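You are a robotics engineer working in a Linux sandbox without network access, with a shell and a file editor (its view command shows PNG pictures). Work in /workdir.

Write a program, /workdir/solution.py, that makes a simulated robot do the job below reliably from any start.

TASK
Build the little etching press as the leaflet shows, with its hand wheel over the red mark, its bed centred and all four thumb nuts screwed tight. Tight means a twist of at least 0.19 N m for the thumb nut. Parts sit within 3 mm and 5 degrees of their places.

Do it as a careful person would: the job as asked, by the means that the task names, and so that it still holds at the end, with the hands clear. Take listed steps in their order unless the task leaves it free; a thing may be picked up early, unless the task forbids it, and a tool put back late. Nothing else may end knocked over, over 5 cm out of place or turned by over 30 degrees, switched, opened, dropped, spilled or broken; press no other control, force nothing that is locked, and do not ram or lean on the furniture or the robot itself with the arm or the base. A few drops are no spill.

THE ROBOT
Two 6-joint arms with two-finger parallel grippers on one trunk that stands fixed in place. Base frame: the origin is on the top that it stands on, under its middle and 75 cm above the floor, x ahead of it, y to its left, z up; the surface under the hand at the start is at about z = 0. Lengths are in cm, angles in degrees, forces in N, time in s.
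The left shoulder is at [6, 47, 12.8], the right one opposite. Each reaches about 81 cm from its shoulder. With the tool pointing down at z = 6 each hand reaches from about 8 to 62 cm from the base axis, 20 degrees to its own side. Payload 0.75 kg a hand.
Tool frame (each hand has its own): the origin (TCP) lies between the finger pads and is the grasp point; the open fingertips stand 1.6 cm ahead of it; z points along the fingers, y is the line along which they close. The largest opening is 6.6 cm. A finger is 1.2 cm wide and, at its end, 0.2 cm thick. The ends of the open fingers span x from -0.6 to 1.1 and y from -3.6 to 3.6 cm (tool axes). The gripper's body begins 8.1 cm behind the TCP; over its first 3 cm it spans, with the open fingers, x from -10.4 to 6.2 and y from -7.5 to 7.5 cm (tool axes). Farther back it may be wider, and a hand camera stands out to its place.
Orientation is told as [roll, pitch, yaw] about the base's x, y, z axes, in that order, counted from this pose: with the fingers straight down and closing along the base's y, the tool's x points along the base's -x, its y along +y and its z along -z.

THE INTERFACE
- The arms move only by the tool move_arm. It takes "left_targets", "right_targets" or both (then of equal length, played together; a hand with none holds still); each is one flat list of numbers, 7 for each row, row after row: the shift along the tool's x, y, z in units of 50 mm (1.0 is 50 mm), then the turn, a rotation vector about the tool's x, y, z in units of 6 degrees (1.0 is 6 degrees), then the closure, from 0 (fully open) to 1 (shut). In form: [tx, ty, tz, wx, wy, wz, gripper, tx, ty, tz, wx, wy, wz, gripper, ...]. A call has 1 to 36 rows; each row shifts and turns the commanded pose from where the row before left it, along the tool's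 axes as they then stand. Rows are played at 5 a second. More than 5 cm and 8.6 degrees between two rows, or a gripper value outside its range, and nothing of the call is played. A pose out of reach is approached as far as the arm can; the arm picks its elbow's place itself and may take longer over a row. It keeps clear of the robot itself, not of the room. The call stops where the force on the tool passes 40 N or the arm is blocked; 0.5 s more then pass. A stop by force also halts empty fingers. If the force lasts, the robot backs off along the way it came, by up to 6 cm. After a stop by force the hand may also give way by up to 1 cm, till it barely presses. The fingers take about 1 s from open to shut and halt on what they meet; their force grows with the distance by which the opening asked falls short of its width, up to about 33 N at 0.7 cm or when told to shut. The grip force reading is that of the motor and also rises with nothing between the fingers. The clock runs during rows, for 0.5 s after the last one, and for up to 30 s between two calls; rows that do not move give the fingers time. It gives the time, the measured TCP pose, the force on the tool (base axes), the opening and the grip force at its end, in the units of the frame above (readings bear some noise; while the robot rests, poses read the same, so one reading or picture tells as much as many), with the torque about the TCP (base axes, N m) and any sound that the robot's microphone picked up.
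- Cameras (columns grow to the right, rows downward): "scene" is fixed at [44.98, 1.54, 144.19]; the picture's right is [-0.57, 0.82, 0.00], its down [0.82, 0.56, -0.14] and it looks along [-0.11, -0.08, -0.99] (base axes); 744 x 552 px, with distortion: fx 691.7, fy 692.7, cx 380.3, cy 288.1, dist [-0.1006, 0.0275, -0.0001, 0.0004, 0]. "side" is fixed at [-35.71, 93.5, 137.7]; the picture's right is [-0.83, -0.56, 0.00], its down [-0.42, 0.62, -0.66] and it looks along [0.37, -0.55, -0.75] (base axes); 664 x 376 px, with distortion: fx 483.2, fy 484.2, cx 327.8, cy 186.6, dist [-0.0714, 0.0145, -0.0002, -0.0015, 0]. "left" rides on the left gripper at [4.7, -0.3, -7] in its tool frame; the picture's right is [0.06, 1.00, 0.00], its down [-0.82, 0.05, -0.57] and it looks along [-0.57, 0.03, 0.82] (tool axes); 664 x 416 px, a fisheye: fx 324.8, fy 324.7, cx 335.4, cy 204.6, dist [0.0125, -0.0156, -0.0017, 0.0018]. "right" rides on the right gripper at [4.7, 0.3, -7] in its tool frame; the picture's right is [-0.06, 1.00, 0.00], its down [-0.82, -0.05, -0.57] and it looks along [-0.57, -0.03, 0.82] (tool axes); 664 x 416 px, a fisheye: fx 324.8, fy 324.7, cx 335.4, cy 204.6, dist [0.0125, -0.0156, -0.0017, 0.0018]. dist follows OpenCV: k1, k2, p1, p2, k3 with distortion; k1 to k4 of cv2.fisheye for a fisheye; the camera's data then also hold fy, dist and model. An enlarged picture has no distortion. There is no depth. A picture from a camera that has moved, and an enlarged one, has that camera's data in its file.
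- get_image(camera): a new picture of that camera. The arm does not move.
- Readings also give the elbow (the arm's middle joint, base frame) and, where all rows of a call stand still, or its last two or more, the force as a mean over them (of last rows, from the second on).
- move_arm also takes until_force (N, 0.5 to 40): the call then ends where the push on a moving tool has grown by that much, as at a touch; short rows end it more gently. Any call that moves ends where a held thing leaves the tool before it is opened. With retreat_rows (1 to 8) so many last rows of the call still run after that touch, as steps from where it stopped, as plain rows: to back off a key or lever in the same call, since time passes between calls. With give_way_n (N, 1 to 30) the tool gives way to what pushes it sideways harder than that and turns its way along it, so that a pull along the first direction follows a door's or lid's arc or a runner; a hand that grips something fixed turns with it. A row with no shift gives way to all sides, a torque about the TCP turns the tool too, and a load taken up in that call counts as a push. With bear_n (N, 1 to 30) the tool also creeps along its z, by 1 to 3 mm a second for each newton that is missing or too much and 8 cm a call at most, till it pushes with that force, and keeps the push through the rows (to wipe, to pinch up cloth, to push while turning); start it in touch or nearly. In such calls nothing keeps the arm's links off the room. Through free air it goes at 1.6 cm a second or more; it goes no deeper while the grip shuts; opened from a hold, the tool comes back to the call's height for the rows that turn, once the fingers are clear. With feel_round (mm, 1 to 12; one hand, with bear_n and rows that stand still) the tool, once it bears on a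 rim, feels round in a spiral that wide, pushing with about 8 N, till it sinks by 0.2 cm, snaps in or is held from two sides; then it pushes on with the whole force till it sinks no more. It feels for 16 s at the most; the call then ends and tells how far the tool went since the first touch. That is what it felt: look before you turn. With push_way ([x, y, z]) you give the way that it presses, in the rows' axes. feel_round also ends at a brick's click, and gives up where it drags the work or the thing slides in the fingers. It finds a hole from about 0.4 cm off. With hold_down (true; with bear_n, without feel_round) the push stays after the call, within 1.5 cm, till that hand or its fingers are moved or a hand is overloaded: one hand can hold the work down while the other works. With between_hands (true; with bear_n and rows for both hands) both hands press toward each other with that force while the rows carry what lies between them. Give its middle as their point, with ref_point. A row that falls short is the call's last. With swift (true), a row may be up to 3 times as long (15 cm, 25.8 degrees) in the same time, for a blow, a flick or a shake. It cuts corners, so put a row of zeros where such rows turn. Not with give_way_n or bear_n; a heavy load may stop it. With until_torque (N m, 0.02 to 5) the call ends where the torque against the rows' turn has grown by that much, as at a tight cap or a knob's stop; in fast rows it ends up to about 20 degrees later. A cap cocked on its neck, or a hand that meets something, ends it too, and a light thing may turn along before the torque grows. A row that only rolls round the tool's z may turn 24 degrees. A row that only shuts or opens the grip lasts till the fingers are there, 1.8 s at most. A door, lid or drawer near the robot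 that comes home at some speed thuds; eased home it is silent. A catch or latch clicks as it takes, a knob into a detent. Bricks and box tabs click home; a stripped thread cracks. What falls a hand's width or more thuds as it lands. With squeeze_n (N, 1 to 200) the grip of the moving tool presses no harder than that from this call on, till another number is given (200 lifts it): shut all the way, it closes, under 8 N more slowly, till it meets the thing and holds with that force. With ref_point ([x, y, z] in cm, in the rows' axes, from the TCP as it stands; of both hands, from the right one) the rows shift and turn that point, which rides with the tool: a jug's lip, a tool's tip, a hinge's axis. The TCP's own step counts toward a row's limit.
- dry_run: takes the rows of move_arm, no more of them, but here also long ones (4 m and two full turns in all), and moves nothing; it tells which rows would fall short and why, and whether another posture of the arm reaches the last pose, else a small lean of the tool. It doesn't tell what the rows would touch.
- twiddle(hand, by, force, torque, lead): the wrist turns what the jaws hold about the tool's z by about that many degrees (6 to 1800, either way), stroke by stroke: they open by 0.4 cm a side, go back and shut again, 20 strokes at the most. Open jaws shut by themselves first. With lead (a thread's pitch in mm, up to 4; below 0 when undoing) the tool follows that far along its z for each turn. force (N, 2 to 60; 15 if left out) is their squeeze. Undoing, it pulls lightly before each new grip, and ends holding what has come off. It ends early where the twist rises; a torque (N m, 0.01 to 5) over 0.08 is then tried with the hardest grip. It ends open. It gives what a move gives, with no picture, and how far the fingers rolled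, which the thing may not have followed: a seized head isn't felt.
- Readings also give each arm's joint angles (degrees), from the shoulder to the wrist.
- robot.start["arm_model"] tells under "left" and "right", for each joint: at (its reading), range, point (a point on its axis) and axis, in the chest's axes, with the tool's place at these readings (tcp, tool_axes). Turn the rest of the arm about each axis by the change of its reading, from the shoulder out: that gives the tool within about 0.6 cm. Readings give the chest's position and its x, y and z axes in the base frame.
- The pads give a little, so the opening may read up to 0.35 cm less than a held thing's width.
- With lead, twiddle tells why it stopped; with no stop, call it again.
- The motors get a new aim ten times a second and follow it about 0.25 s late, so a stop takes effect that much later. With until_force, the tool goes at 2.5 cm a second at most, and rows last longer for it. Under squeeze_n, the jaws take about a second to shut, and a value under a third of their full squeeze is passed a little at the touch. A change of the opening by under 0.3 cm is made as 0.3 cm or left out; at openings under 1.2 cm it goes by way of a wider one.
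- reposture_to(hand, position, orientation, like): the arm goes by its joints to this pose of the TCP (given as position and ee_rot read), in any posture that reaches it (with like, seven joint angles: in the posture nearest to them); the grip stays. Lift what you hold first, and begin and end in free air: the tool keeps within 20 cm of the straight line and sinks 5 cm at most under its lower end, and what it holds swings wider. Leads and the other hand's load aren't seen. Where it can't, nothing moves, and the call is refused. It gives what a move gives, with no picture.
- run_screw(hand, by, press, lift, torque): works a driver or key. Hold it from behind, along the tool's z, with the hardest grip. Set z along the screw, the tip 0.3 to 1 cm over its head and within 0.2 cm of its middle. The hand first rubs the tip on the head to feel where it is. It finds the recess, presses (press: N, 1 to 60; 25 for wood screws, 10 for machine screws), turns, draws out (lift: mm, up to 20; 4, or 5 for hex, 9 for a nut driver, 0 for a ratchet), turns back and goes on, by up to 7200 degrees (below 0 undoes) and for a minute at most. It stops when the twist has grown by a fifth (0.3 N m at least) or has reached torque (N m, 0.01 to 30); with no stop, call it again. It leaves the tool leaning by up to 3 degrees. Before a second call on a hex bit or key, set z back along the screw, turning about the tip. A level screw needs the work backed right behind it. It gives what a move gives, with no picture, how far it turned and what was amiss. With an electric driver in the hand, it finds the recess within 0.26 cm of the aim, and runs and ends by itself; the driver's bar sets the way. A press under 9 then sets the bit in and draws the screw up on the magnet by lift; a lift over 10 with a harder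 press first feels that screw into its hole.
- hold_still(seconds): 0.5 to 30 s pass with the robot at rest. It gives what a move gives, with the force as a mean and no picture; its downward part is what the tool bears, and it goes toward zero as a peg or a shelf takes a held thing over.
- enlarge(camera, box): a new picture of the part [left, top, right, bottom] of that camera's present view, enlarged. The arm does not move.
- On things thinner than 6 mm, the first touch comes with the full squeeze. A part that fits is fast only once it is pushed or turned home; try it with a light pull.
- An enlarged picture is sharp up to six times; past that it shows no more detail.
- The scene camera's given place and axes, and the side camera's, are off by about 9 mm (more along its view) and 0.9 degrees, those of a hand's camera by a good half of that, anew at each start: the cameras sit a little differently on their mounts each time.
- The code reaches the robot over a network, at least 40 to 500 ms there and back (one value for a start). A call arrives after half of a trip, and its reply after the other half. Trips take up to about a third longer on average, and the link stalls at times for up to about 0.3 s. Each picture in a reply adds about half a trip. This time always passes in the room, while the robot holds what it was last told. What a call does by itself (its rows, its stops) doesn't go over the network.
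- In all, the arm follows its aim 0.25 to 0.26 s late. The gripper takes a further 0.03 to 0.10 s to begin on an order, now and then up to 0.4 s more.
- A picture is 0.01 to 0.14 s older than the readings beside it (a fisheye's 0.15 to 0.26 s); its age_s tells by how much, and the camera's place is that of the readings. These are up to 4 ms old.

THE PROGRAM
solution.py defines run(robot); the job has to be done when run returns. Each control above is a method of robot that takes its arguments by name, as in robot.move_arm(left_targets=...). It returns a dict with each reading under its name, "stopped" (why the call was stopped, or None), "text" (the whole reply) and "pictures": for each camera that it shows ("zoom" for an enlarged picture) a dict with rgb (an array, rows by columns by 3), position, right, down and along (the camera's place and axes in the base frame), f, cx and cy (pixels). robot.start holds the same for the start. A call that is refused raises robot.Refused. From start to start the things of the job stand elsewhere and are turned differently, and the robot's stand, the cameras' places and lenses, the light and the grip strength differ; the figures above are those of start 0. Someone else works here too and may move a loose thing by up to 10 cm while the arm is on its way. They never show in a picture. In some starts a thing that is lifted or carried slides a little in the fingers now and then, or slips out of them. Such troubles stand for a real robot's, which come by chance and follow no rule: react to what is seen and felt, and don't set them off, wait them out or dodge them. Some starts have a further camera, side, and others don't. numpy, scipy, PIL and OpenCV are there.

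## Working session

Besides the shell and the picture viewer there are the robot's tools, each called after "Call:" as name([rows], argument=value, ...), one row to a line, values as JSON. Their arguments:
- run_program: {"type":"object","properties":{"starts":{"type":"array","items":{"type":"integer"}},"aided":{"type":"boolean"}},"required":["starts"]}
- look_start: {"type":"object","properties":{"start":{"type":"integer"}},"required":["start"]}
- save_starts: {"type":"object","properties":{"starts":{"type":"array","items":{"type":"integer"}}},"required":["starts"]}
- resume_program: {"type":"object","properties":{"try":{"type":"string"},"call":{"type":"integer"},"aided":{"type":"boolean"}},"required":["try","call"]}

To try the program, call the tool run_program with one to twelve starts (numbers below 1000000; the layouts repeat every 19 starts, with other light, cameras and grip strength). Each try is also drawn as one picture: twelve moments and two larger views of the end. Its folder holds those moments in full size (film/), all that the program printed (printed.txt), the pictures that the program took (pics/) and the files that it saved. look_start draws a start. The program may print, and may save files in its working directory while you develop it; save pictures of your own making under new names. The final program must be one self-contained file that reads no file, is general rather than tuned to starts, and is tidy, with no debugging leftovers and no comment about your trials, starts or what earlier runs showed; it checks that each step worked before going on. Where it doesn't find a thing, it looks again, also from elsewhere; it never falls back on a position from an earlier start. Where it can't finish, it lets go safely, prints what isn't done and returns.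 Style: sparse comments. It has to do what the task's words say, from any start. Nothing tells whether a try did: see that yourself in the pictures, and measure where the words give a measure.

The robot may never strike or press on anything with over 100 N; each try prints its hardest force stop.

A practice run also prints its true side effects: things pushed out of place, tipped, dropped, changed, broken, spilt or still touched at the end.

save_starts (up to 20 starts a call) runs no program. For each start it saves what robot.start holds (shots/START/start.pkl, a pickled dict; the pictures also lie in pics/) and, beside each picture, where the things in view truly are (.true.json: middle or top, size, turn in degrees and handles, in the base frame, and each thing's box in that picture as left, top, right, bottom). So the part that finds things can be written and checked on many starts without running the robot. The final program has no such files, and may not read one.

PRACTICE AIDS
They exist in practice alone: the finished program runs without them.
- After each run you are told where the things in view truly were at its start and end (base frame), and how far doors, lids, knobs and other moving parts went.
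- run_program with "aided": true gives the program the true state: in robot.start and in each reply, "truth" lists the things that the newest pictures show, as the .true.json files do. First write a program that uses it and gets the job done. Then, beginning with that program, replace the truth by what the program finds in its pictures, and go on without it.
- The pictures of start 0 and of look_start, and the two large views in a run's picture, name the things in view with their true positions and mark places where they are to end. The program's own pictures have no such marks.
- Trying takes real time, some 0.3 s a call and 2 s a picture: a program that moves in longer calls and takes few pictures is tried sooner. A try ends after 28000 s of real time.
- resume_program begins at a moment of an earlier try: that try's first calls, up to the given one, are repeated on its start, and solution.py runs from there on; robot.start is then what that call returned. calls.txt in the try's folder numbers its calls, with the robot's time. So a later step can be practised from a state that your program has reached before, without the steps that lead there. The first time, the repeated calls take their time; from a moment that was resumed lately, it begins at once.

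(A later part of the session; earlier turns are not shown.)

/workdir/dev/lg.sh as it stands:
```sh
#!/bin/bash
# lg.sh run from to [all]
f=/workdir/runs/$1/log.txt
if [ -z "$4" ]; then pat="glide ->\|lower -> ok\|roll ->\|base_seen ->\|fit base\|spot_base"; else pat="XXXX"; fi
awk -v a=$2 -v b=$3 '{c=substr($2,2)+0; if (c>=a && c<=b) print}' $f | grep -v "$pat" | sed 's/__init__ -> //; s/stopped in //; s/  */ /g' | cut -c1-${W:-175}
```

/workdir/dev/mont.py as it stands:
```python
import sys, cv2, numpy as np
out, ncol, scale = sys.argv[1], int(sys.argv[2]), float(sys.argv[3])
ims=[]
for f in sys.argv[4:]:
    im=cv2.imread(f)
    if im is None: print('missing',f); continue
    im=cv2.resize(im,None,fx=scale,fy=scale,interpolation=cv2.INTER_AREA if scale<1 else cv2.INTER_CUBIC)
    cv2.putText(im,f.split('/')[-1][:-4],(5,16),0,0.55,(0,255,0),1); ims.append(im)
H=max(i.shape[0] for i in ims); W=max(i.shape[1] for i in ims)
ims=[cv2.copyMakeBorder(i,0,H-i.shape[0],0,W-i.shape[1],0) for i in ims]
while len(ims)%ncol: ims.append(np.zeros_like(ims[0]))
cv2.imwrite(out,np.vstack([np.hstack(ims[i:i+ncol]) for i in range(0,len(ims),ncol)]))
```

```bash
cd /workdir && ls runs/021_start39 | head -40 | tr '\n' ' '; ls runs/021_start39/pics | sed -n 45,70p | tr '\n' ' '; cat src/35_find.py; sed -n 1,94p src/30_vision.py
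```

```text
calls.txt chart0102.jpg chart0115.jpg chart0160.jpg chart0197.jpg chart0225.jpg chart0254.jpg chart0283.jpg chart0313.jpg ck0102.pkl ck0367.pkl ck0409.pkl film film.png log.txt pics printed.txt solution.py v0108_recognise.jpg v0108_recognise.pkl v0120_recognise.jpg v0120_recognise.pkl v0131_inspect.jpg v0131_inspect.pkl v0142_recognise.jpg v0142_recognise.pkl v0165_recognise.jpg v0165_recognise.pkl v0180_base_seen.jpg v0180_base_seen.pkl v0185_base_seen.jpg v0185_base_seen.pkl v0190_base_seen.jpg v0190_base_seen.pkl v0313_check_seat.jpg v0313_check_seat.pkl v0318_recognise.jpg v0318_recognise.pkl v0330_inspect.jpg v0330_inspect.pkl 078_left.json 078_left.png 082_left.json 082_left.png 086_left.json 086_left.png 089_left.json 089_left.png 093_left.json 093_left.png 096_left.json 096_left.png 1004_right.json 1004_right.png 1005_zoom.json 1005_zoom.png 100_left.json 100_left.png 1035_right.json 1035_right.png 1036_zoom.json 1036_zoom.png 103_left.json 103_left.png 1071_right.json 1071_right.png 
# ---------------------------------------------------------------- finding things

def disc(diameter):
    return cv2.getStructuringElement(cv2.MORPH_ELLIPSE, (int(diameter / Chart.STEP) | 1,) * 2)


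def match(rgb, colour):
    """Like likeness, for a chart. Bare steel mirrors what is round it, and is known by standing out in light and dark."""
    if colour != "steel":
        return likeness(rgb, colour)
    grey = np.log(rgb.sum(2) + 30)
    relief = cv2.morphologyEx(grey, cv2.MORPH_CLOSE, disc(3.4)) - cv2.morphologyEx(grey, cv2.MORPH_OPEN, disc(3.4))
    return ramp(relief, 0.1, 0.4) * (1 - 0.6 * np.max([likeness(rgb, other) for other in ("wood", "teal", "red", "gold")], 0))


class Chart:
    """The table from above, pieced together from views. Rows run along x and columns along y."""

    STEP, ORIGIN, SIZE = 0.16, np.array([-6.0, -64.0]), (425, 800)
    grid = np.dstack([ORIGIN + STEP * np.indices(SIZE).transpose(1, 2, 0), np.zeros(SIZE)])

    def __init__(self, views):
        self.views, self.layers = views, {}
        self.rgb, sharpness, _ = self.layer(1.5)
        self.shown, self.clear = sharpness > 0.18, sharpness > 0.4

    def layer(self, z):
        """The picture of the plane at height z, how well it shows each cell, and its edges."""
        if z not in self.layers:
            total, weights = np.zeros(self.grid.shape, np.float32), np.zeros(self.SIZE, np.float32)
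            coarse = self.grid[2::5, 2::5] + z * Z
            for view in self.views:
                sharp = view.sharpness(coarse.reshape(-1, 3)).reshape(coarse.shape[:2])
                inside = ramp(cv2.distanceTransform((sharp > 0).astype(np.uint8), cv2.DIST_L2, 3), 1, 4)
                weight = cv2.resize((inside * sharp ** 6).astype(np.float32), self.SIZE[::-1]) ** 2
                total += view.sample(cv2.resize(view.project(coarse).astype(np.float32), self.SIZE[::-1])) * weight[..., None]
                weights += weight
            rgb, sharp = total / (weights[..., None] + 1e-20), weights ** (1 / 12)
            inner = cv2.erode(np.uint8(sharp > 0.18), disc(0.8))
            self.layers[z] = rgb, sharp, [cv2.GaussianBlur(part * inner, (0, 0), 0.8) for part in self.edges(tone(rgb), 4.0)]
        return self.layers[z]

    @classmethod
    def cell(cls, P):
        cells = np.clip(np.round((P[..., :2] - cls.ORIGIN) / cls.STEP), 0, np.array(cls.SIZE) - 1)
        return tuple(np.moveaxis(np.nan_to_num(cells).astype(int), -1, 0))

    @staticmethod
    def edges(image, knee):
        """Edge strength, up to 1, times the cosine and the sine of twice its direction."""
        cos, sin, power = slopes(image)
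        return np.array([cos, sin]) / (power + knee ** 2)

    @classmethod
    def paint(cls, image, shape, T, origin, colour=None):
        for points, own in shape.bodies:
            if colour in (None, own):
                cells = (apply(T, points)[:, 1::-1] - origin[::-1]) / cls.STEP
                cv2.fillConvexPoly(image, cv2.convexHull(np.round(16 * cells).astype(np.int32)), 1, shift=4)
        return image

    @classmethod
    def apart(cls, placed):
        """How far each cell lies from the placed shapes, seen from above."""
        image = np.zeros(cls.SIZE, np.uint8)
        for shape, T in placed:
            cls.paint(image, shape, T, cls.ORIGIN)
        return cv2.distanceTransform(1 - image, cv2.DIST_L2, 5) * cls.STEP

    def ground(self, B):
        """Which cells are table top, and which are mat. The mat is known by the colour round the base."""
        def region(mask, width):
            mask = cv2.morphologyEx(mask.astype(np.uint8), cv2.MORPH_OPEN, disc(width))
            labels = cv2.connectedComponents(mask)[1]
            return (labels == labels[self.cell(B[:3, 3])]).astype(np.uint8)

        hue = np.log(cv2.medianBlur(self.layer(MAT)[0].astype(np.uint8), 7) + 8.0)
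        hue -= hue.mean(2, keepdims=True)
        apart = self.apart([(BASE.shape, B)])
        to_mat = norm(hue - np.median(hue[(apart > 1) & (apart < 2.5) & self.shown], 0))
        to_wood = norm(hue - np.median(hue[(to_mat > 0.2) & (apart < 20) & self.shown], 0))
        seen = region((to_mat < np.minimum(to_wood, 0.2)) & self.shown | (apart < 1), 1.6) > 0
        mat = np.ones(self.SIZE, bool)
        for along in np.moveaxis(apply(inv(B), self.grid)[..., :2], -1, 0):
            counts, borders = np.histogram(along[seen], np.arange(-80, 80, 2 * self.STEP))
            wide = np.flatnonzero(counts > 0.4 * counts.max())
            mat &= (along > borders[wide[0]]) & (along < borders[wide[-1] + 1])
        table = region((to_wood < np.minimum(to_mat, 0.22)) & self.shown | (cv2.dilate(np.uint8(mat | seen), disc(1.5)) > 0), 1.2)
        return binary_fill_holes(cv2.morphologyEx(table, cv2.MORPH_CLOSE, disc(4.5))), mat

    def guesses(self, kind, rest, free, count):
        """Where the outline and the colours of a kind fit best: x, y and yaw."""
        hull = kind.shape.hull @ rest.T
        n = int(norm(hull[:, :2]).max() / self.STEP) + 4
        rgb, _, grain = self.layer(1.5 * np.clip(np.round((MAT - hull[:, 2].min()) / 1.5), 1, 3))
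        colours = {colour: np.float32(match(rgb, colour) * free) for _, colour in kind.shape.bodies}
        j, i, w, h = cv2.boundingRect(min((np.uint8(cv2.blur(mask, (5, 5)) > 0.3) for mask in colours.values()), key=np.sum))
        window = np.s_[max(i - 2 * n, 0):i + h + 2 * n, max(j - 2 * n, 0):j + w + 2 * n]
        best, turned = np.zeros((2, *free[window].shape))
        for yaw in kind.yaws(rest, 15 if n < 15 else 7.5):
            patches = {colour: self.paint(np.zeros((2 * n + 1,) * 2, np.float32), kind.shape, frame(R=rot(Z * yaw) @ rest),
                                          np.full(2, -n * self.STEP), colour) for colour in colours}
            pattern = self.edges(cv2.GaussianBlur(np.max(list(patches.values()), 0), (0, 0), 0.8), 0.25)
            score = 0.1 + sum(cv2.filter2D(a[window], -1, b) for a, b in zip(grain, pattern / np.hypot(*pattern).sum()))
            for colour, patch in patches.items():
                share = cv2.filter2D(colours[colour][window], -1, patch / patch.sum())
                score *= 0.15 + 0.85 * ramp(share, 0, 0.6) if colour == "steel" else share ** 2
            turned[score > best], best = yaw, np.maximum(best, score * free[window])
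        found = []
        for _ in range(count):
            i, j = np.unravel_index(best.argmax(), best.shape)
            if best[i, j] > 0.04:
                found.append((*self.grid[window][i, j, :2], turned[i, j]))
            cv2.circle(best, (int(j), int(i)), max(9, n // 2), 0, -1)
        return found

    def find(self, kind, count, area, heights, known, hint=None, fallen=False):
        """Fits of up to count things of a kind in the area, the likeliest first: beside the known shapes or, if fallen, upon them."""
        apart = self.apart([(shape, T) for shape, T in known if shape is kind.shape or not fallen])
        free = area & self.shown & (apart > 0.3)
        many = count + 1 + 9 * (kind is SLEEVE and hint is None)
        guesses = [(rest, x, y, yaw + more) for rest in kind.rests for x, y, yaw in self.guesses(kind, rest, free, many)
                   for more in kind.yaws(rest, 180)]
        if kind.small:    # its outline tells little of how it lies
            spots = np.array([guess[1:3] for guess in guesses] + ([] if hint is None else [hint[:2, 3]]))
            guesses = [(rest, *spot, yaw) for i, spot in enumerate(spots) if (norm(spots[:i] - spot) > 0.7).all()
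                       for rest in kind.rests for yaw in kind.yaws(rest, 45)]
        starts = [kind.lying(rest, x, y, heights[self.cell(np.array([x, y]))], yaw) for rest, x, y, yaw in guesses]
        if fallen:
            starts = [pose for T in starts for pose in self.propped(kind, T, heights, known)]
        fits, found = [], []
        for T in starts + ([] if hint is None else [hint]):
            fit = Fit(self.showing(kind, T, known), kind.shape, T, loose((0.4, 0.4, 0.3), (4, 4, 14 if kind.small else 5)), others=known)
            if fit.score > 0.25 and area[self.cell(fit.T[:3, 3])]:
                fits += [fit, self.rested(kind, fit, heights)]
        for fit, bonus in zip(fits, itertools.cycle((-0.025, 0))):
            fit.worth = fit.score * fit.count / (fit.count + 12) - self.oddness(kind, fit.T, heights, known) + bonus
            if hint is None:
                fit.worth -= 0.1 * (apart[self.cell(fit.T[:3, 3])] < 0.7)
            else:
                fit.worth += 0.03 * (fit.T[2, :3] @ hint[2, :3] > 0.98 and fit.T[:3, 1] @ hint[:3, 1] > 0.9)
        for fit in sorted(fits, key=lambda fit: -fit.worth):
            taken = known + [(kind.shape, other.T) for other in found]
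            if fit.worth > 0.28 and len(found) < count and outside(apply(fit.T, 0.7 * kind.shape.skin), taken).min() > 0:
                found.append(fit)
                fit.T = shifted(fit.T, max(0, -self.margins(kind, fit.T, heights)[1] - 0.2) * Z)
                if kind is BLOCK and abs(fit.T[2, 2]) > 0.7:
                    up, down = sorted((fit.T, fit.T @ frame(R=rot(180 * X))), key=lambda T: -T[2, 2])
                    fit.T = up if Fit(fit.views, NOTCH, up, loose(0.03, 0.2), search=False).score > 0.1 else down
        return found

    def showing(self, kind, T, known):
        """The views that show a thing best."""
        ring = circle(T[:3, 3] + 0.7 * Z, Z, 0.5 * norm(kind.shape.hull).max(), 8)[0]
        worth = [view.sharpness(ring, known).mean() for view in self.views]
        return [self.views[i] for i in np.argsort(worth)[:-4:-1] if worth[i] > 0.35 * max(worth)]

    def propped(self, kind, T, heights, known):
        """Where a thing that shows at T would be if it lay on the known shapes, flat or with one end up."""
        for view in self.showing(kind, T, ())[:1]:
            sight = view.T[:3, 3] - T[:3, 3]
            steps = np.arange(11, -0.1, -0.25)[:, None] * sight / sight[2]
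            pivot = np.cross(Z, T[:3, np.ptp(kind.shape.hull, axis=0).argmax()])
            for tip in (0,) if kind.small else (0, 20, -20):
                pose = twist(np.r_[O, tip * pivot], T[:3, 3]) @ T
                P = apply(pose, kind.shape.skin[::5]) + steps[:, None]
                room = np.minimum(outside(P.reshape(-1, 3), known).reshape(len(P), -1), P[..., 2] - heights[self.cell(P)]).min(1)
                step = steps[np.sum(np.cumprod(room > -0.25)) - 1]
                if step[2] > 0.3 and outside(apply(pose, kind.shape.skin) + step, known).min() < 0.7:
                    yield shifted(pose, step)

    def margins(self, kind, T, heights):
        """How far a thing is above the ground, at the least and at the most, where a step in it is not known exactly."""
        P = apply(T, kind.shape.skin)
        floors = heights[self.cell(P[:, None] + circle(O, Z, 0.4, 4)[0])]
        return (P[:, 2] - floors.max(1)).min(), (P[:, 2] - floors.min(1)).min()

    def oddness(self, kind, T, heights, known):
        """How unlikely a pose is for a thing at rest."""
        least, most = self.margins(kind, T, heights)
        if least > 0.1:
            least = min(least, outside(apply(T, kind.shape.skin), known).min() + 0.2)
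        skew = kind.small * min(np.abs(angle(T[:3, 2], Z) - [0, 90, 180])) / 10
        tall = kind in (BLOCK, BAR) and abs(T[2, 0]) > 0.7
        return np.clip(0.25 * (max(least, -most) - 0.1), 0, 0.12) + 0.02 * (T[2, 2] < 0.9) + min(0.04 * skew, 0.08) + 0.08 * tall

    def rested(self, kind, fit, heights):
        """The nearest fit in which the thing lies on the ground."""
        up = fit.T[2, :3]
        level = np.sign(up) * (np.abs(up) == np.abs(up).max())
        if kind.small and abs(up[2]) < 0.7:
            level = up * [1, 1, 0]
        if kind.cradle:
            level = Z
        T = frame(fit.T[:3, 3], swing(fit.T[:3, :3] @ level, Z) @ fit.T[:3, :3])
        P, sides = apply(T, kind.shape.skin), np.array(across(Z) if not kind.cradle else T[:3, :2].T)
        limits = [(None, None)] + [(-slope, slope) for slope in (0.3 * (not kind.cradle), 0.3)]
        if kind.small or not kind.grasps:
            limits[1:] = [(0, 0)] * 2
        floors = heights[self.cell(T[:3, 3] if kind.small else P)]
        rise, *slopes = linprog(X, -np.c_[np.ones(len(P)), (P - T[:3, 3]) @ sides.T], P[:, 2] - floors, bounds=limits).x
        eye = fit.views[0].T[:3, 3]
        T = frame(T[:3, 3] + rise * (eye - T[:3, 3]) / (eye[2] - T[2, 3]), swing(Z, Z - slopes @ sides) @ T[:3, :3])
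        give = 1 + 3 * (norm(slopes) > 0.01)
        return Fit(fit.views, kind.shape, T, loose((0.1, 0.1, 0.04 * give), (0.2 * give, 0.2 * give, 2)), others=fit.others)

# ---------------------------------------------------------------- pictures

def ramp(x, lo, hi):
    return np.clip((x - lo) / (hi - lo), 0, 1)


def tone(rgb):
    return np.sqrt(rgb + 6) * 10


def slopes(image):
    """The squared gradient times the cosine and the sine of twice its direction, and alone."""
    gx, gy = (np.atleast_3d(cv2.Sobel(image, cv2.CV_32F, *d, scale=1 / 8)) for d in ((1, 0), (0, 1)))
    xx, yy, xy = (np.einsum("ijk,ijk->ij", a, b) for a, b in ((gx, gx), (gy, gy), (gx, gy)))
    return xx - yy, 2 * xy, xx + yy


def likeness(rgb, colour):
    """How well pixels match a colour, from 0 to 1."""
    r, g, b = (rgb[..., i] + 4 for i in range(3))
    if colour == "teal":
        return ramp(np.minimum(g, 1.15 * b) / r, 1.25, 1.55)
    if colour == "red":
        return ramp(r / np.maximum(g, b), 1.9, 2.6)
    if colour == "gold":
        return ramp(r / b + ramp(g, 225, 255), 2.1, 2.9) * ramp(g / r, 0.38, 0.48) * ramp(r, 25, 45)
    if colour == "wood":
        return ramp(r / b, 1.2, 1.4) * ramp(b / r, 0.36, 0.46) * ramp(g / r, 0.6, 0.68)
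    if colour == "cream":
        return ramp(b / r, 0.6, 0.68) * ramp(r / b + 0.1 * ramp(g, 235, 255), 0.98, 1.04) * ramp(g, 95, 135)
    if colour == "dark":
        return ramp(-np.maximum(r, np.maximum(g, b)), -125, -95)
    return np.ones_like(r)


class View:
    """A picture with its camera's pose (x right, y down, z along)."""

    def __init__(self, picture):
        self.rgb = np.asarray(picture["rgb"])
        axes = np.array([picture["right"], picture["down"], picture["along"]], float).T
        self.T = frame(picture["position"], Rotation.from_matrix(axes).as_matrix())
        self.f = np.array([picture["f"], picture.get("fy", picture["f"])])
        self.c = np.array([picture["cx"], picture["cy"]])
        self.dist = picture.get("dist")
        self.fisheye = picture.get("model") == "fisheye"
        self.size = np.array(self.rgb.shape[1::-1])
        self.blind = []    # shapes that hide things from this camera, with their poses in its frame

    @functools.lru_cache(5)
    def smooth(self):
        return cv2.GaussianBlur(self.rgb.astype(np.float32), (0, 0), 0.8)

    def bend(self, r):
        k = self.dist
        if self.fisheye:
            t = np.arctan(r)
            return t * (1 + k[0] * t ** 2 + k[1] * t ** 4 + k[2] * t ** 6 + k[3] * t ** 8)
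        return r if k is None else r * (1 + k[0] * r ** 2 + k[1] * r ** 4)

    def project(self, P):
        Q = apply(inv(self.T), P)
        u = Q[..., :2] / np.maximum(Q[..., 2:], 1e-3)
        r = norm(u)[..., None] + 1e-9
        return u * self.bend(r) / r * self.f + self.c

    def rays(self, uv):
        u = (np.asarray(uv, float) - self.c) / self.f
        r = norm(u)[..., None] + 1e-9
        table = np.tan(np.linspace(0, 1.3 if self.fisheye else 1.1, 600))
        u = u / r * np.interp(r, self.bend(table), table)
        return unit(np.concatenate([u, np.ones_like(r)], -1)) @ self.T[:3, :3].T

    def ground(self, uv, z):
        ray = self.rays(uv)
        return self.T[:3, 3] + ray * ((z - self.T[2, 3]) / np.minimum(ray[..., 2:], -0.02))

    def covers(self, P, border=4):
        uv = self.project(P)
        ahead = unit(P - self.T[:3, 3]) @ self.T[:3, 2] > 0.55
        return ahead & (uv > border).all(-1) & (uv < self.size - 1 - border).all(-1)

    def sees(self, P, others=()):
        seen = self.covers(P)
        for shape, T in [(shape, self.T @ T) for shape, T in self.blind] + list(others):
            back = inv(T)
            seen[seen] = ~shape.hides(apply(back, self.T[:3, 3]), apply(back, P[seen]), 0.06)
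        return seen

    def sharpness(self, P, others=()):
        """How well points show: 1 when seen straight down from 30 cm, 0 when hidden."""
        d = self.T[:3, 3] - P
        return self.sees(P, others) * 30 * np.maximum(d[:, 2], 0) / norm(d) ** 2
```

View /workdir/runs/021_start39/film.png

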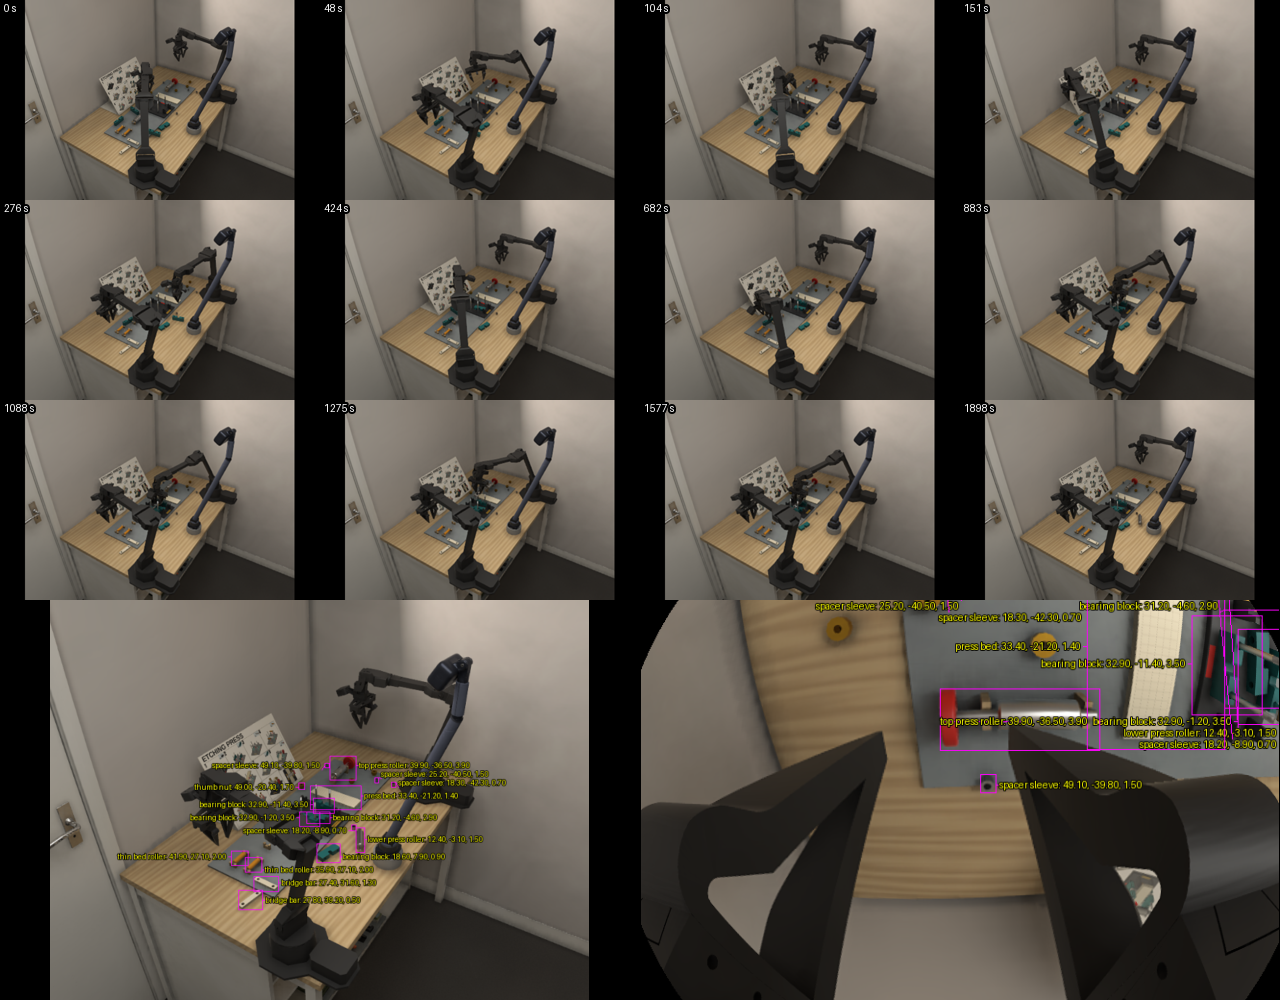

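```bash
cd /workdir && sed -n 170,178p runs/021_start39/calls.txt | cut -c1-200; ls runs/021_start39/pics | grep png | sort -n | awk -F_ '$1>=176 && $1<=198' | tr '\n' ' '; cd runs/021_start39 && python3 ../../dev/mont.py /tmp/m.png 3 0.62 $(ls pics/*.png | sort -t/ -k2 -n | awk -F'[/_]' '$2>=176 && $2<=198 && $3!="zoom.png"' | head -6) chart0197.jpg chart0225.jpg
```

```text
170 309.5 s move_arm
171 311.3 s move_arm
172 314.0 s move_arm
173 314.8 s reposture_to
174 315.8 s move_arm
175 316.6 s reposture_to
176 317.4 s move_arm
177 319.0 s move_arm
178 320.1 s hold_still
187_right.png 191_right.png 195_right.png 196_zoom.png 
```

View /tmp/m.png

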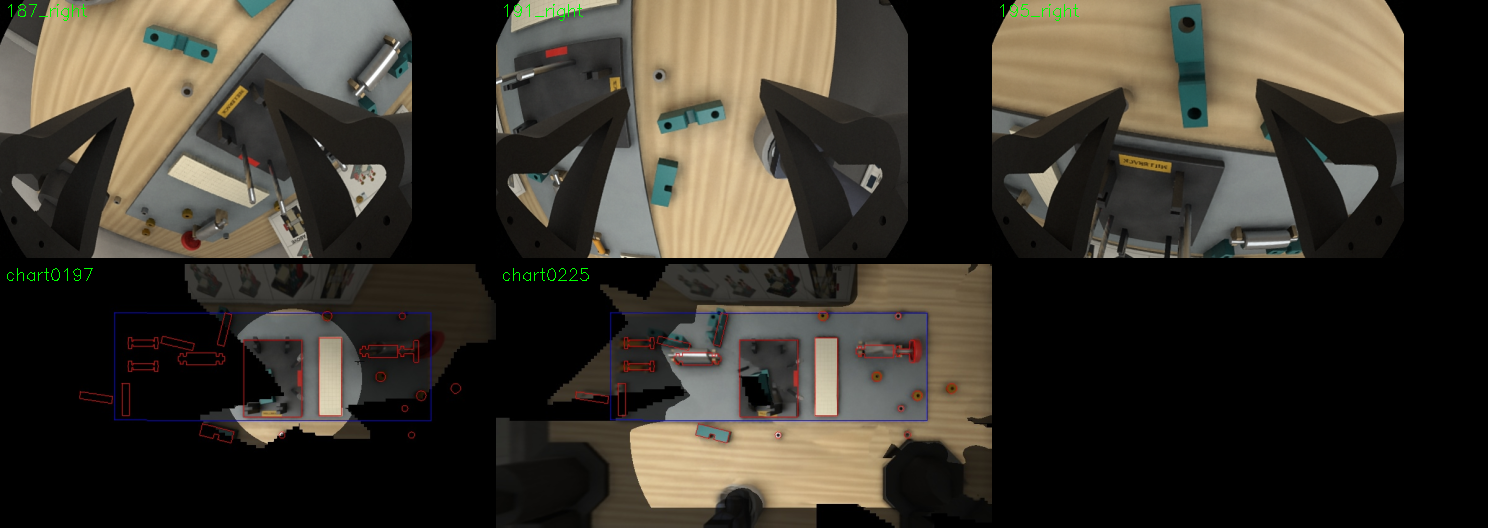

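```bash
cd /workdir/runs/021_start39 && python3 ../../dev/mont.py /tmp/m.png 3 0.62 chart0254.jpg chart0283.jpg chart0313.jpg; python3 ../../dev/mont.py /tmp/m2.png 3 0.7 v0180_base_seen.jpg v0185_base_seen.jpg v0190_base_seen.jpg; cd /workdir; W=200 bash dev/lg.sh 021_start39 409 560 | grep -v "survey ->\|anchor\|plan " | head -50
```

```text
 729 c409 fit bearing block 0.62 n196 d[-0.05 0.02 0.02 -0.1 -0.3 0.84] s0 all 0.62
 729 c409 check_seat -> SEATED [0. 0. 0.] TRUE [-0.2 0. 0. ] t0
 729 c409 fill ======== lower roller [0. 0. 2.3] cpu160 MB299
 737 c414 fit lower roller+ 0.61 n227 d[ 0.05 0.04 -0.01 -0.52 -0.89 -0.04] s1 all 0.61 0.60
 737 c414 recognise -> True [37.48 11.99 2.6 ] yaw-0 tilt0.0 TRUE [-0.1 0. 0. ] t90
 737 c414 pick left (37.5,12.0,2.6) l0 e68 r0.00 o4.6
 747 c421 pick -> ok w2.91
 752 c425 fit lower roller 0.60 n154 d[ 0.03 -0.03 -0.12 -0.28 -0.15 0.08] s1 all 0.60
 752 c425 inspect -> True held [0.24 0.01 0.81] w2.91
 752 c425 put_down left (12.0,-3.0,1.5) l1 e59 r0.00 o3.9
 756 c428 release 
 770 c436 fit lower roller 0.59 n203 d[-0.26 -0.19 -0.17 -0.05 -0.05 -0.39] s2 all 0.59 0.53 0.28 0.27 0.47 0.53
 770 c436 recognise -> True [11.98 -3.07 1.33] yaw30 tilt0.1 TRUE [-0.2 -0. 0.2] t90
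 770 c436 pick right (12.0,-3.1,1.3) l0 e79 r0.00 o4.6
 780 c443 pick -> ok w2.91
 784 c447 fit lower roller 0.72 n166 d[ 0.01 0.01 0.08 -0.15 0.01 -0.05] s1 all 0.72
 784 c447 inspect -> True held [0.38 0.01 0.61] w2.91
 784 c447 insert right (32.4,-6.5,4.3) l0 e57 r0.10 o3.9
 792 c453 lower -> CAUGHT
 794 c455 lower -> CAUGHT
 797 c457 lower -> CAUGHT
 801 c461 lower -> CAUGHT
 805 c465 lower -> CAUGHT
 808 c467 insert -> BLOCKED
 815 c471 fit lower roller 0.76 n163 d[-0.01 -0.01 -0.36 -0.36 -0.01 -0.18] s0 all 0.76
 815 c471 inspect -> True held [0.38 0.01 0.97] w2.91
 815 c471 insert right (32.4,-6.5,4.3) l0 e54 r0.10 o3.9
 823 c477 lower -> CAUGHT
 827 c481 lower -> CAUGHT
 831 c486 lower -> CAUGHT
 836 c491 lower -> CAUGHT
 840 c496 lower -> CAUGHT
 846 c501 insert -> BLOCKED
 848 c505 fit lower roller 0.75 n161 d[ 0. 0. -0.02 0.12 -0. 0.03] s0 all 0.75
 848 c505 inspect -> True held [0.38 0.01 0.99] w2.91
 848 c505 insert right (32.4,-6.5,4.3) l0 e54 r0.10 o3.9
 854 c509 lower -> CAUGHT
 859 c514 lower -> CAUGHT
 861 c516 lower -> CAUGHT
 866 c521 lower -> CAUGHT
 868 c523 lower -> CAUGHT
 874 c528 insert -> BLOCKED
 881 c532 fit lower roller 0.79 n158 d[-0. -0. -0.02 -0.21 0. 0.05] s1 all 0.79
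 881 c532 inspect -> True held [0.38 0.01 1.01] w2.91
 881 c532 insert right (32.4,-6.5,4.3) l0 e56 r0.10 o3.9
 890 c540 lower -> CAUGHT
 892 c542 lower -> CAUGHT
 897 c547 lower -> CAUGHT
 902 c552 lower -> CAUGHT
 905 c556 lower -> CAUGHT
```

View /tmp/m.png

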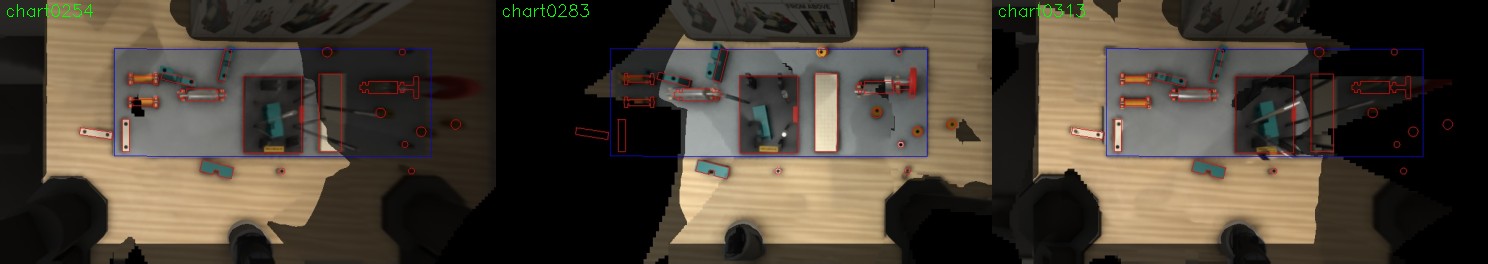

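View /tmp/m2.png

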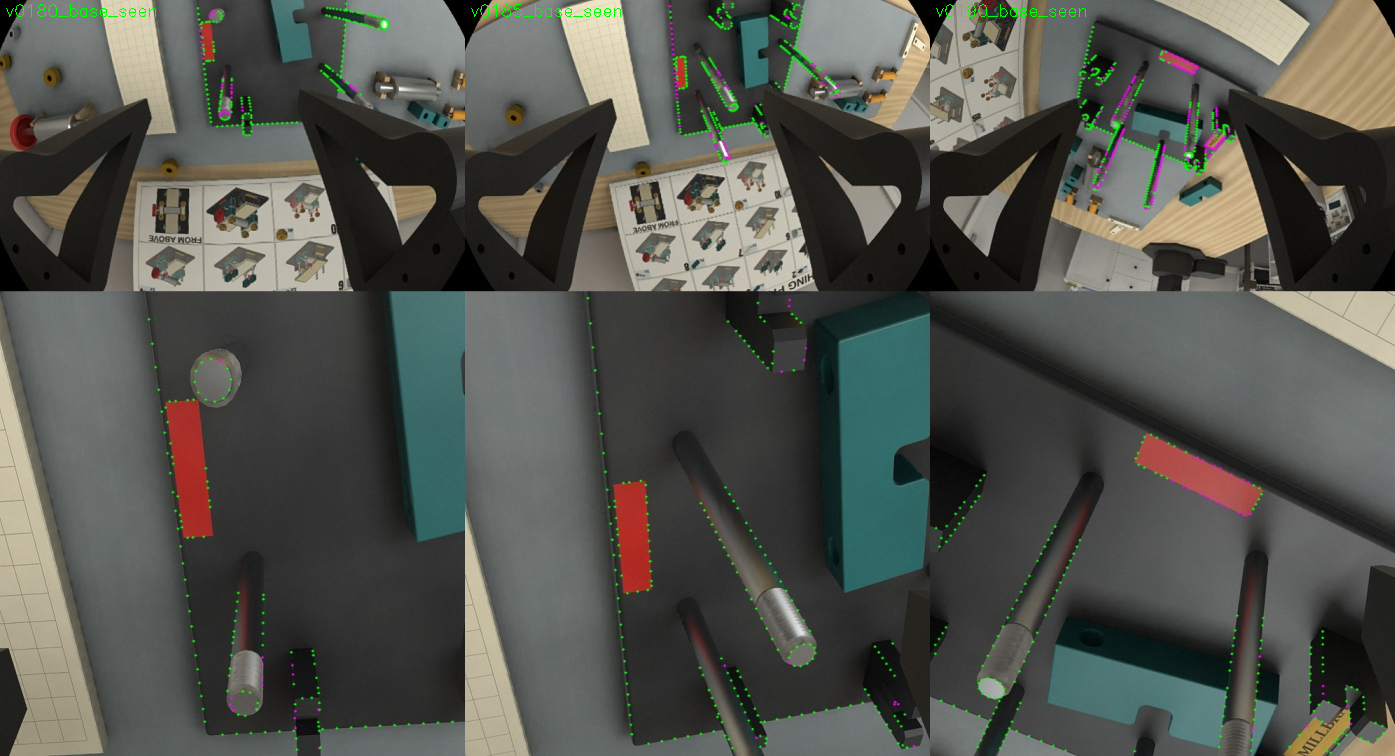

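```bash
cd /workdir && grep -n "========" runs/021_start54/log.txt | tail -3 | cut -c1-100; a=$(grep "========" runs/021_start54/log.txt | tail -1 | awk '{print substr($2,2)}'); W=170 bash dev/lg.sh 021_start54 $a $((a+150)) | grep -v "survey ->\|anchor\|^ *File\|^ *[~a-z]" | head -90
```

```text
680:   833 c561  fill ======== top roller [0.  0.  6.7] cpu135 MB305
720:   873 c590  fill ======== bridge bar [ 0.  -5.   7.9] cpu138 MB305
780:   953 c636  fill ======== bridge bar [0.  5.  7.9] cpu154 MB305
 953 c636 fit bridge bar 0.77 n138 d[-0.07 -0.05 0.02 0.05 -0.19 -0.13] s0 all 0.77
 953 c636 check_seat -> SEATED [ 0. -0. 0.] TRUE [-0. -0. 0.] t0
 953 c636 fill ======== bridge bar [0. 5. 7.9] cpu154 MB305
 953 c636 plan 2.9 left (35.0,44.3,0.5) l9 e113 r0.07 o3.4 | left (32.5,-1.5,9.9) l9 e38 r0.90 o2.7
 963 c642 fit bridge bar 0.87 n224 d[ 0.11 -0.23 -0.07 -0.31 2.41 -3.19] s0 all 0.87 0.67 0.47 0.39 0.55 0.41 0.36 0.28 0.39 0.37 0.38 0.41 0.87 0.67
 963 c642 recognise -> True [35.07 44.25 0.43] yaw94 tilt2.4 TRUE [-0.2 0. 0.1] t0
 963 c642 plan 2.8 left (35.1,44.3,0.4) l9 e111 r0.12 o3.4 | left (32.5,-1.5,9.9) l9 e38 r0.90 o2.7
 963 c642 pick left (35.1,44.3,0.4) l9 e111 r0.12 o3.4
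 973 c648 pick -> ok w1.67
 973 c648 plan 2.0 left (32.5,-1.5,9.9) l9 e38 r0.35 o2.7
 978 c652 fit bridge bar 0.74 n172 d[ 0.04 0.01 0.09 2.39 -1.63 0.3 ] s0 all 0.74
 978 c652 inspect -> True held [ 2.07 -0.01 1.43] w1.67
 978 c652 plan 1.3 left (32.5,-1.5,9.9) l8 e41 r0.60 o2.7
 978 c652 insert left (32.5,-1.5,9.9) l8 e41 r0.60 o2.7
 980 c653 lower -> CAUGHT
 986 c659 release 
 988 c661 insert -> in
 988 c661 check_seat 
 988 c661 sides SIDES
 1009 c676 fit bridge bar 0.79 n720 d[ 0.04 0. -0.56 -9.5 0.53 0.09] s0 all 0.42 0.71 0.76 0.77 0.74 0.59 0.46 0.43 0.22 0.77 0.77 0.77 0.77 0.30
 1009 c676 check_seat -> NOT SEATED [0.04 0. 0.64] TRUE [-0.1 -0. 0.1] t10
 1009 c676 plan 3.0 left (32.6,-1.5,10.5) l13 e53 r0.00 o3.4 | left (32.5,-1.5,9.9) l9 e38 r0.90 o2.7
 1025 c682 fit bridge bar 0.86 n221 d[-0.01 0.01 0.06 -4.1 -0.14 0.08] s0 all 0.86
 1025 c682 recognise -> True [32.55 -1.52 10.6 ] yaw-0 tilt13.6 TRUE [-0.1 -0. -0. ] t10
 1025 c682 plan 2.4 left (32.5,-1.5,10.6) l16 e59 r0.00 o3.4 | left (32.5,-1.5,9.9) l9 e38 r0.90 o2.7
 1025 c682 pick left (32.5,-1.5,10.6) l16 e59 r0.00 o3.4
 1037 c693 pick -> ok w1.69
 1037 c693 plan 1.6 left (32.5,-1.5,9.9) l9 e38 r0.60 o2.7
 1039 c697 fit bridge bar 0.76 n186 d[ 0.02 -0. -0.01 2.46 0.1 0.15] s0 all 0.76
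 1039 c697 inspect -> True held [1.83 0. 1.59] w1.69
 1039 c697 plan 1.3 left (32.5,-1.5,9.9) l9 e43 r0.60 o2.7
 1039 c697 insert left (32.5,-1.5,9.9) l9 e43 r0.60 o2.7
 1045 c702 release 
 1048 c704 insert -> in
 1048 c704 check_seat 
 1048 c704 sides SIDES
 1067 c719 fit bridge bar 0.74 n207 d[ 0.19 0.09 -0.64 -1.88 -0.47 -0.01] s0 all 0.44 0.72 0.72 0.72 0.74 0.62 0.45 0.47 0.25 0.54 0.57 0.54 0.74 0.39
 1067 c719 check_seat -> NOT SEATED [0.01 0. 0.66] TRUE [-0.1 -0. 0. ] t10
 1067 c719 plan 3.0 left (32.5,-1.5,10.6) l13 e53 r0.00 o3.4 | left (32.5,-1.5,9.9) l9 e38 r0.90 o2.7
 1082 c725 fit bridge bar 0.87 n218 d[-0.03 0.04 0.02 2.43 -0.82 0.09] s0 all 0.87
 1082 c725 recognise -> True [32.5 -1.49 10.58] yaw-0 tilt7.3 TRUE [-0. -0. 0.] t10
 1082 c725 plan 2.3 left (32.5,-1.5,10.6) l12 e50 r0.00 o3.4 | left (32.5,-1.5,9.9) l9 e38 r0.90 o2.7
 1082 c725 pick left (32.5,-1.5,10.6) l12 e50 r0.00 o3.4
 1092 c733 pick -> ok w1.69
 1092 c733 plan 1.8 left (32.5,-1.5,9.9) l10 e39 r0.90 o2.7
 1094 c737 fit bridge bar 0.75 n184 d[-0.05 0.01 0.06 2.74 0.12 0.13] s0 all 0.75
 1094 c737 inspect -> True held [ 1.81 -0.01 1.29] w1.69
 1094 c737 plan 1.7 left (32.5,-1.5,9.9) l10 e44 r0.90 o2.7
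 1094 c737 insert left (32.5,-1.5,9.9) l10 e44 r0.90 o2.7
 1099 c741 release 
 1102 c743 insert -> in
 1102 c743 check_seat 
 1102 c743 sides SIDES
 1121 c758 fit bridge bar 0.72 n217 d[-0.01 0.08 0.22 0.93 -0.89 0.02] s0 all 0.45 0.71 0.72 0.72 0.71 0.68 0.46 0.46 0.49 0.65 0.65 0.63 0.62 0.61
 1121 c758 check_seat -> NOT SEATED [0.01 0.09 0.58] TRUE [-0.1 -0.1 0.1] t10
 1121 c758 plan 3.6 right (32.5,-1.4,10.5) l9 e46 r0.00 o3.4 | right (32.5,-1.5,9.9) l9 e50 r0.90 o2.7
 1134 c763 fit bridge bar 0.57 n202 d[-0.03 0. -0.06 -1.42 0.84 0.04] s0 all 0.57
 1134 c763 recognise -> True [32.5 -1.44 10.43] yaw-0 tilt1.7 TRUE [-0. -0.1 0.2] t10
 1134 c763 plan 2.7 right (32.5,-1.4,10.4) l8 e43 r0.00 o3.4 | right (32.5,-1.5,9.9) l9 e50 r0.90 o2.7
 1134 c763 pick right (32.5,-1.4,10.4) l8 e43 r0.00 o3.4
 1144 c769 pick -> ok w1.67
 1144 c769 plan 1.6 right (32.5,-1.5,9.9) l9 e50 r0.90 o2.7
 1145 c773 fit bridge bar 0.73 n138 d[ 0.07 -0.04 0.27 0.14 -0.86 -1.27] s0 all 0.73
 1145 c773 inspect -> True held [2.03 0.05 1.04] w1.67
 1145 c773 plan 1.8 right (32.5,-1.5,9.9) l8 e50 r1.30 o2.7
 1145 c773 insert right (32.5,-1.5,9.9) l8 e50 r1.30 o2.7
 1151 c778 release 
 1153 c780 insert -> in
 1153 c780 check_seat 
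 1153 c780 sides SIDES
```

```bash
cd /workdir && W=150 bash dev/lg.sh 021_start54 652 661 all | grep "glide\|release\|lower ->"; W=150 bash dev/lg.sh 021_start54 697 704 all | grep "glide\|release\|lower ->"; W=120 bash dev/lg.sh 021_start54 780 1402 | grep "check_seat ->\|insert \|SEARCH\|MISSED" | cut -c1-110 | awk 'NR%1==0' | head -60; cd runs/021_start54; python3 ../../dev/mont.py /tmp/m.png 3 0.7 v0676_check_seat.jpg v0682_recognise.jpg v0652_inspect.jpg
```

```text
 980 c653 glide -> z14.42 miss [-0.23 0.13 -0.54 0.24 0.56 -0.14] F[ 2.5 -5.8 0. ]
 980 c653 lower -> CAUGHT
 981 c654 glide -> z14.42 miss [-0.01 0.07 -0. 0.38 -0.04 0.03] F[ 2.4 -4.7 0.6]
 981 c655 glide -> z14.42 miss [-0.02 0.07 0.04 0.25 0.25 0.22] F[-1.9 4.1 -1. ]
 982 c656 glide -> z14.42 miss [ 0.02 0.02 0.12 -0.32 0.01 0.13] F[-2.4 5.1 -1.5]
 984 c657 glide -> z13.07 miss [ 0.05 -0.09 -0.12 0.09 -0.15 -0.1 ] F[ 2.5 -4.8 1. ]
 984 c657 lower -> ok
 985 c658 glide -> z11.69 miss [-0.02 0. -0.36 -0.18 -0.25 -0.67] F[-1.1 3.3 11.9]
 985 c658 lower -> ok
 986 c659 glide -> z11.69 miss [-0.02 0.15 -0.39 0.46 0.28 0.07] F[ 1.8 -4. 3.6]
 986 c659 release 
 988 c661 glide -> z15.44 miss [-0.05 -0.02 -0.32 0.08 0.31 -0.31] F[-0.6 0.9 -2. ]
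 1040 c698 glide -> z14.49 miss [ 0.24 0. 0.04 -0.28 -0.33 0.04] F[ 2.7 -6.1 0.3]
 1040 c698 lower -> ok
 1041 c699 glide -> z14.49 miss [ 0.02 -0.03 -0. 0.3 -0.08 -0.15] F[ 2.7 -5.3 0. ]
 1043 c700 glide -> z13.14 miss [-0.08 -0.03 0.18 -0.21 -0.02 -0.01] F[ 1.1 -0.3 1.1]
 1043 c700 lower -> ok
 1044 c701 glide -> z11.76 miss [-0.05 0.06 -0.2 -0.11 0.1 -0.11] F[-0.1 0.5 4.1]
 1044 c701 lower -> ok
 1045 c702 glide -> z11.76 miss [ 0.01 0.08 -0.2 0.27 0.22 0.09] F[ 1.6 -6. 0.1]
 1045 c702 release 
 1048 c704 glide -> z15.56 miss [-0.05 0.07 -0.24 0.19 0.11 -0.11] F[ 0.5 -0.3 -1.5]
 1153 c780 insert -> in
 1174 c794 check_seat -> NOT SEATED [0. 0. 0.63] TRUE [-0.1 -0. 0.1] t10
 1199 c810 insert left (32.5,-1.5,9.9) l9 e39 r0.60 o2.7
 1207 c816 insert -> in
 1229 c831 check_seat -> NOT SEATED [-0.02 0.01 0.64] TRUE [-0. -0. 0.1] t10
 1279 c862 check_seat -> NOT SEATED [-0.04 0.03 0.61] TRUE [-0. -0. 0.1] t10
 1302 c878 insert left (32.5,-1.5,9.9) l9 e38 r0.90 o2.7
 1310 c885 insert -> in
 1332 c900 check_seat -> NOT SEATED [0.02 0.01 0.63] TRUE [-0.1 -0. 0.1] t10
 1354 c915 insert left (32.5,-1.5,9.9) l9 e37 r0.90 o2.7
 1359 c919 insert -> BLOCKED
 1360 c923 insert left (32.5,-1.5,9.9) l9 e38 r0.90 o2.7
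 1370 c932 insert -> in
 1392 c947 check_seat -> NOT SEATED [-0.01 0.01 0.66] TRUE [-0.1 -0. 0. ] t10
 1424 c968 insert left (32.5,-1.5,9.9) l10 e37 r1.30 o2.7
 1435 c978 insert -> in
 1455 c993 check_seat -> NOT SEATED [-0.05 0.01 0.65] TRUE [-0.1 -0. 0.1] t10
 1489 c1014 insert left (32.5,-1.5,9.9) l8 e31 r0.90 o2.7
 1495 c1019 insert -> BLOCKED
 1498 c1023 insert left (32.5,-1.5,9.9) l8 e31 r0.90 o2.7
 1511 c1034 insert -> in
 1532 c1049 check_seat -> NOT SEATED [-0.07 0.01 0.62] TRUE [-0.1 -0. 0.1] t10
 1554 c1060 search SEARCH bridge bar [32.46 -1.46 0. ]
 1917 c1272 pick -> MISSED w3.41
 1952 c1292 check_seat -> NOT SEATED [-0.08 -0. 0.68] TRUE [-0.1 0. 0. ] t10
 1970 c1308 insert right (32.5,-1.5,9.9) l16 e55 r0.60 o2.7
 1980 c1316 insert -> in
 1998 c1330 check_seat -> NOT SEATED [0.07 0.01 0.64] TRUE [-0. -0. 0.1] t10
 2133 c1401 check_seat -> NOT SEATED [0.08 0.01 1.73] TRUE [-0.1 0.2 0.1] t16
```

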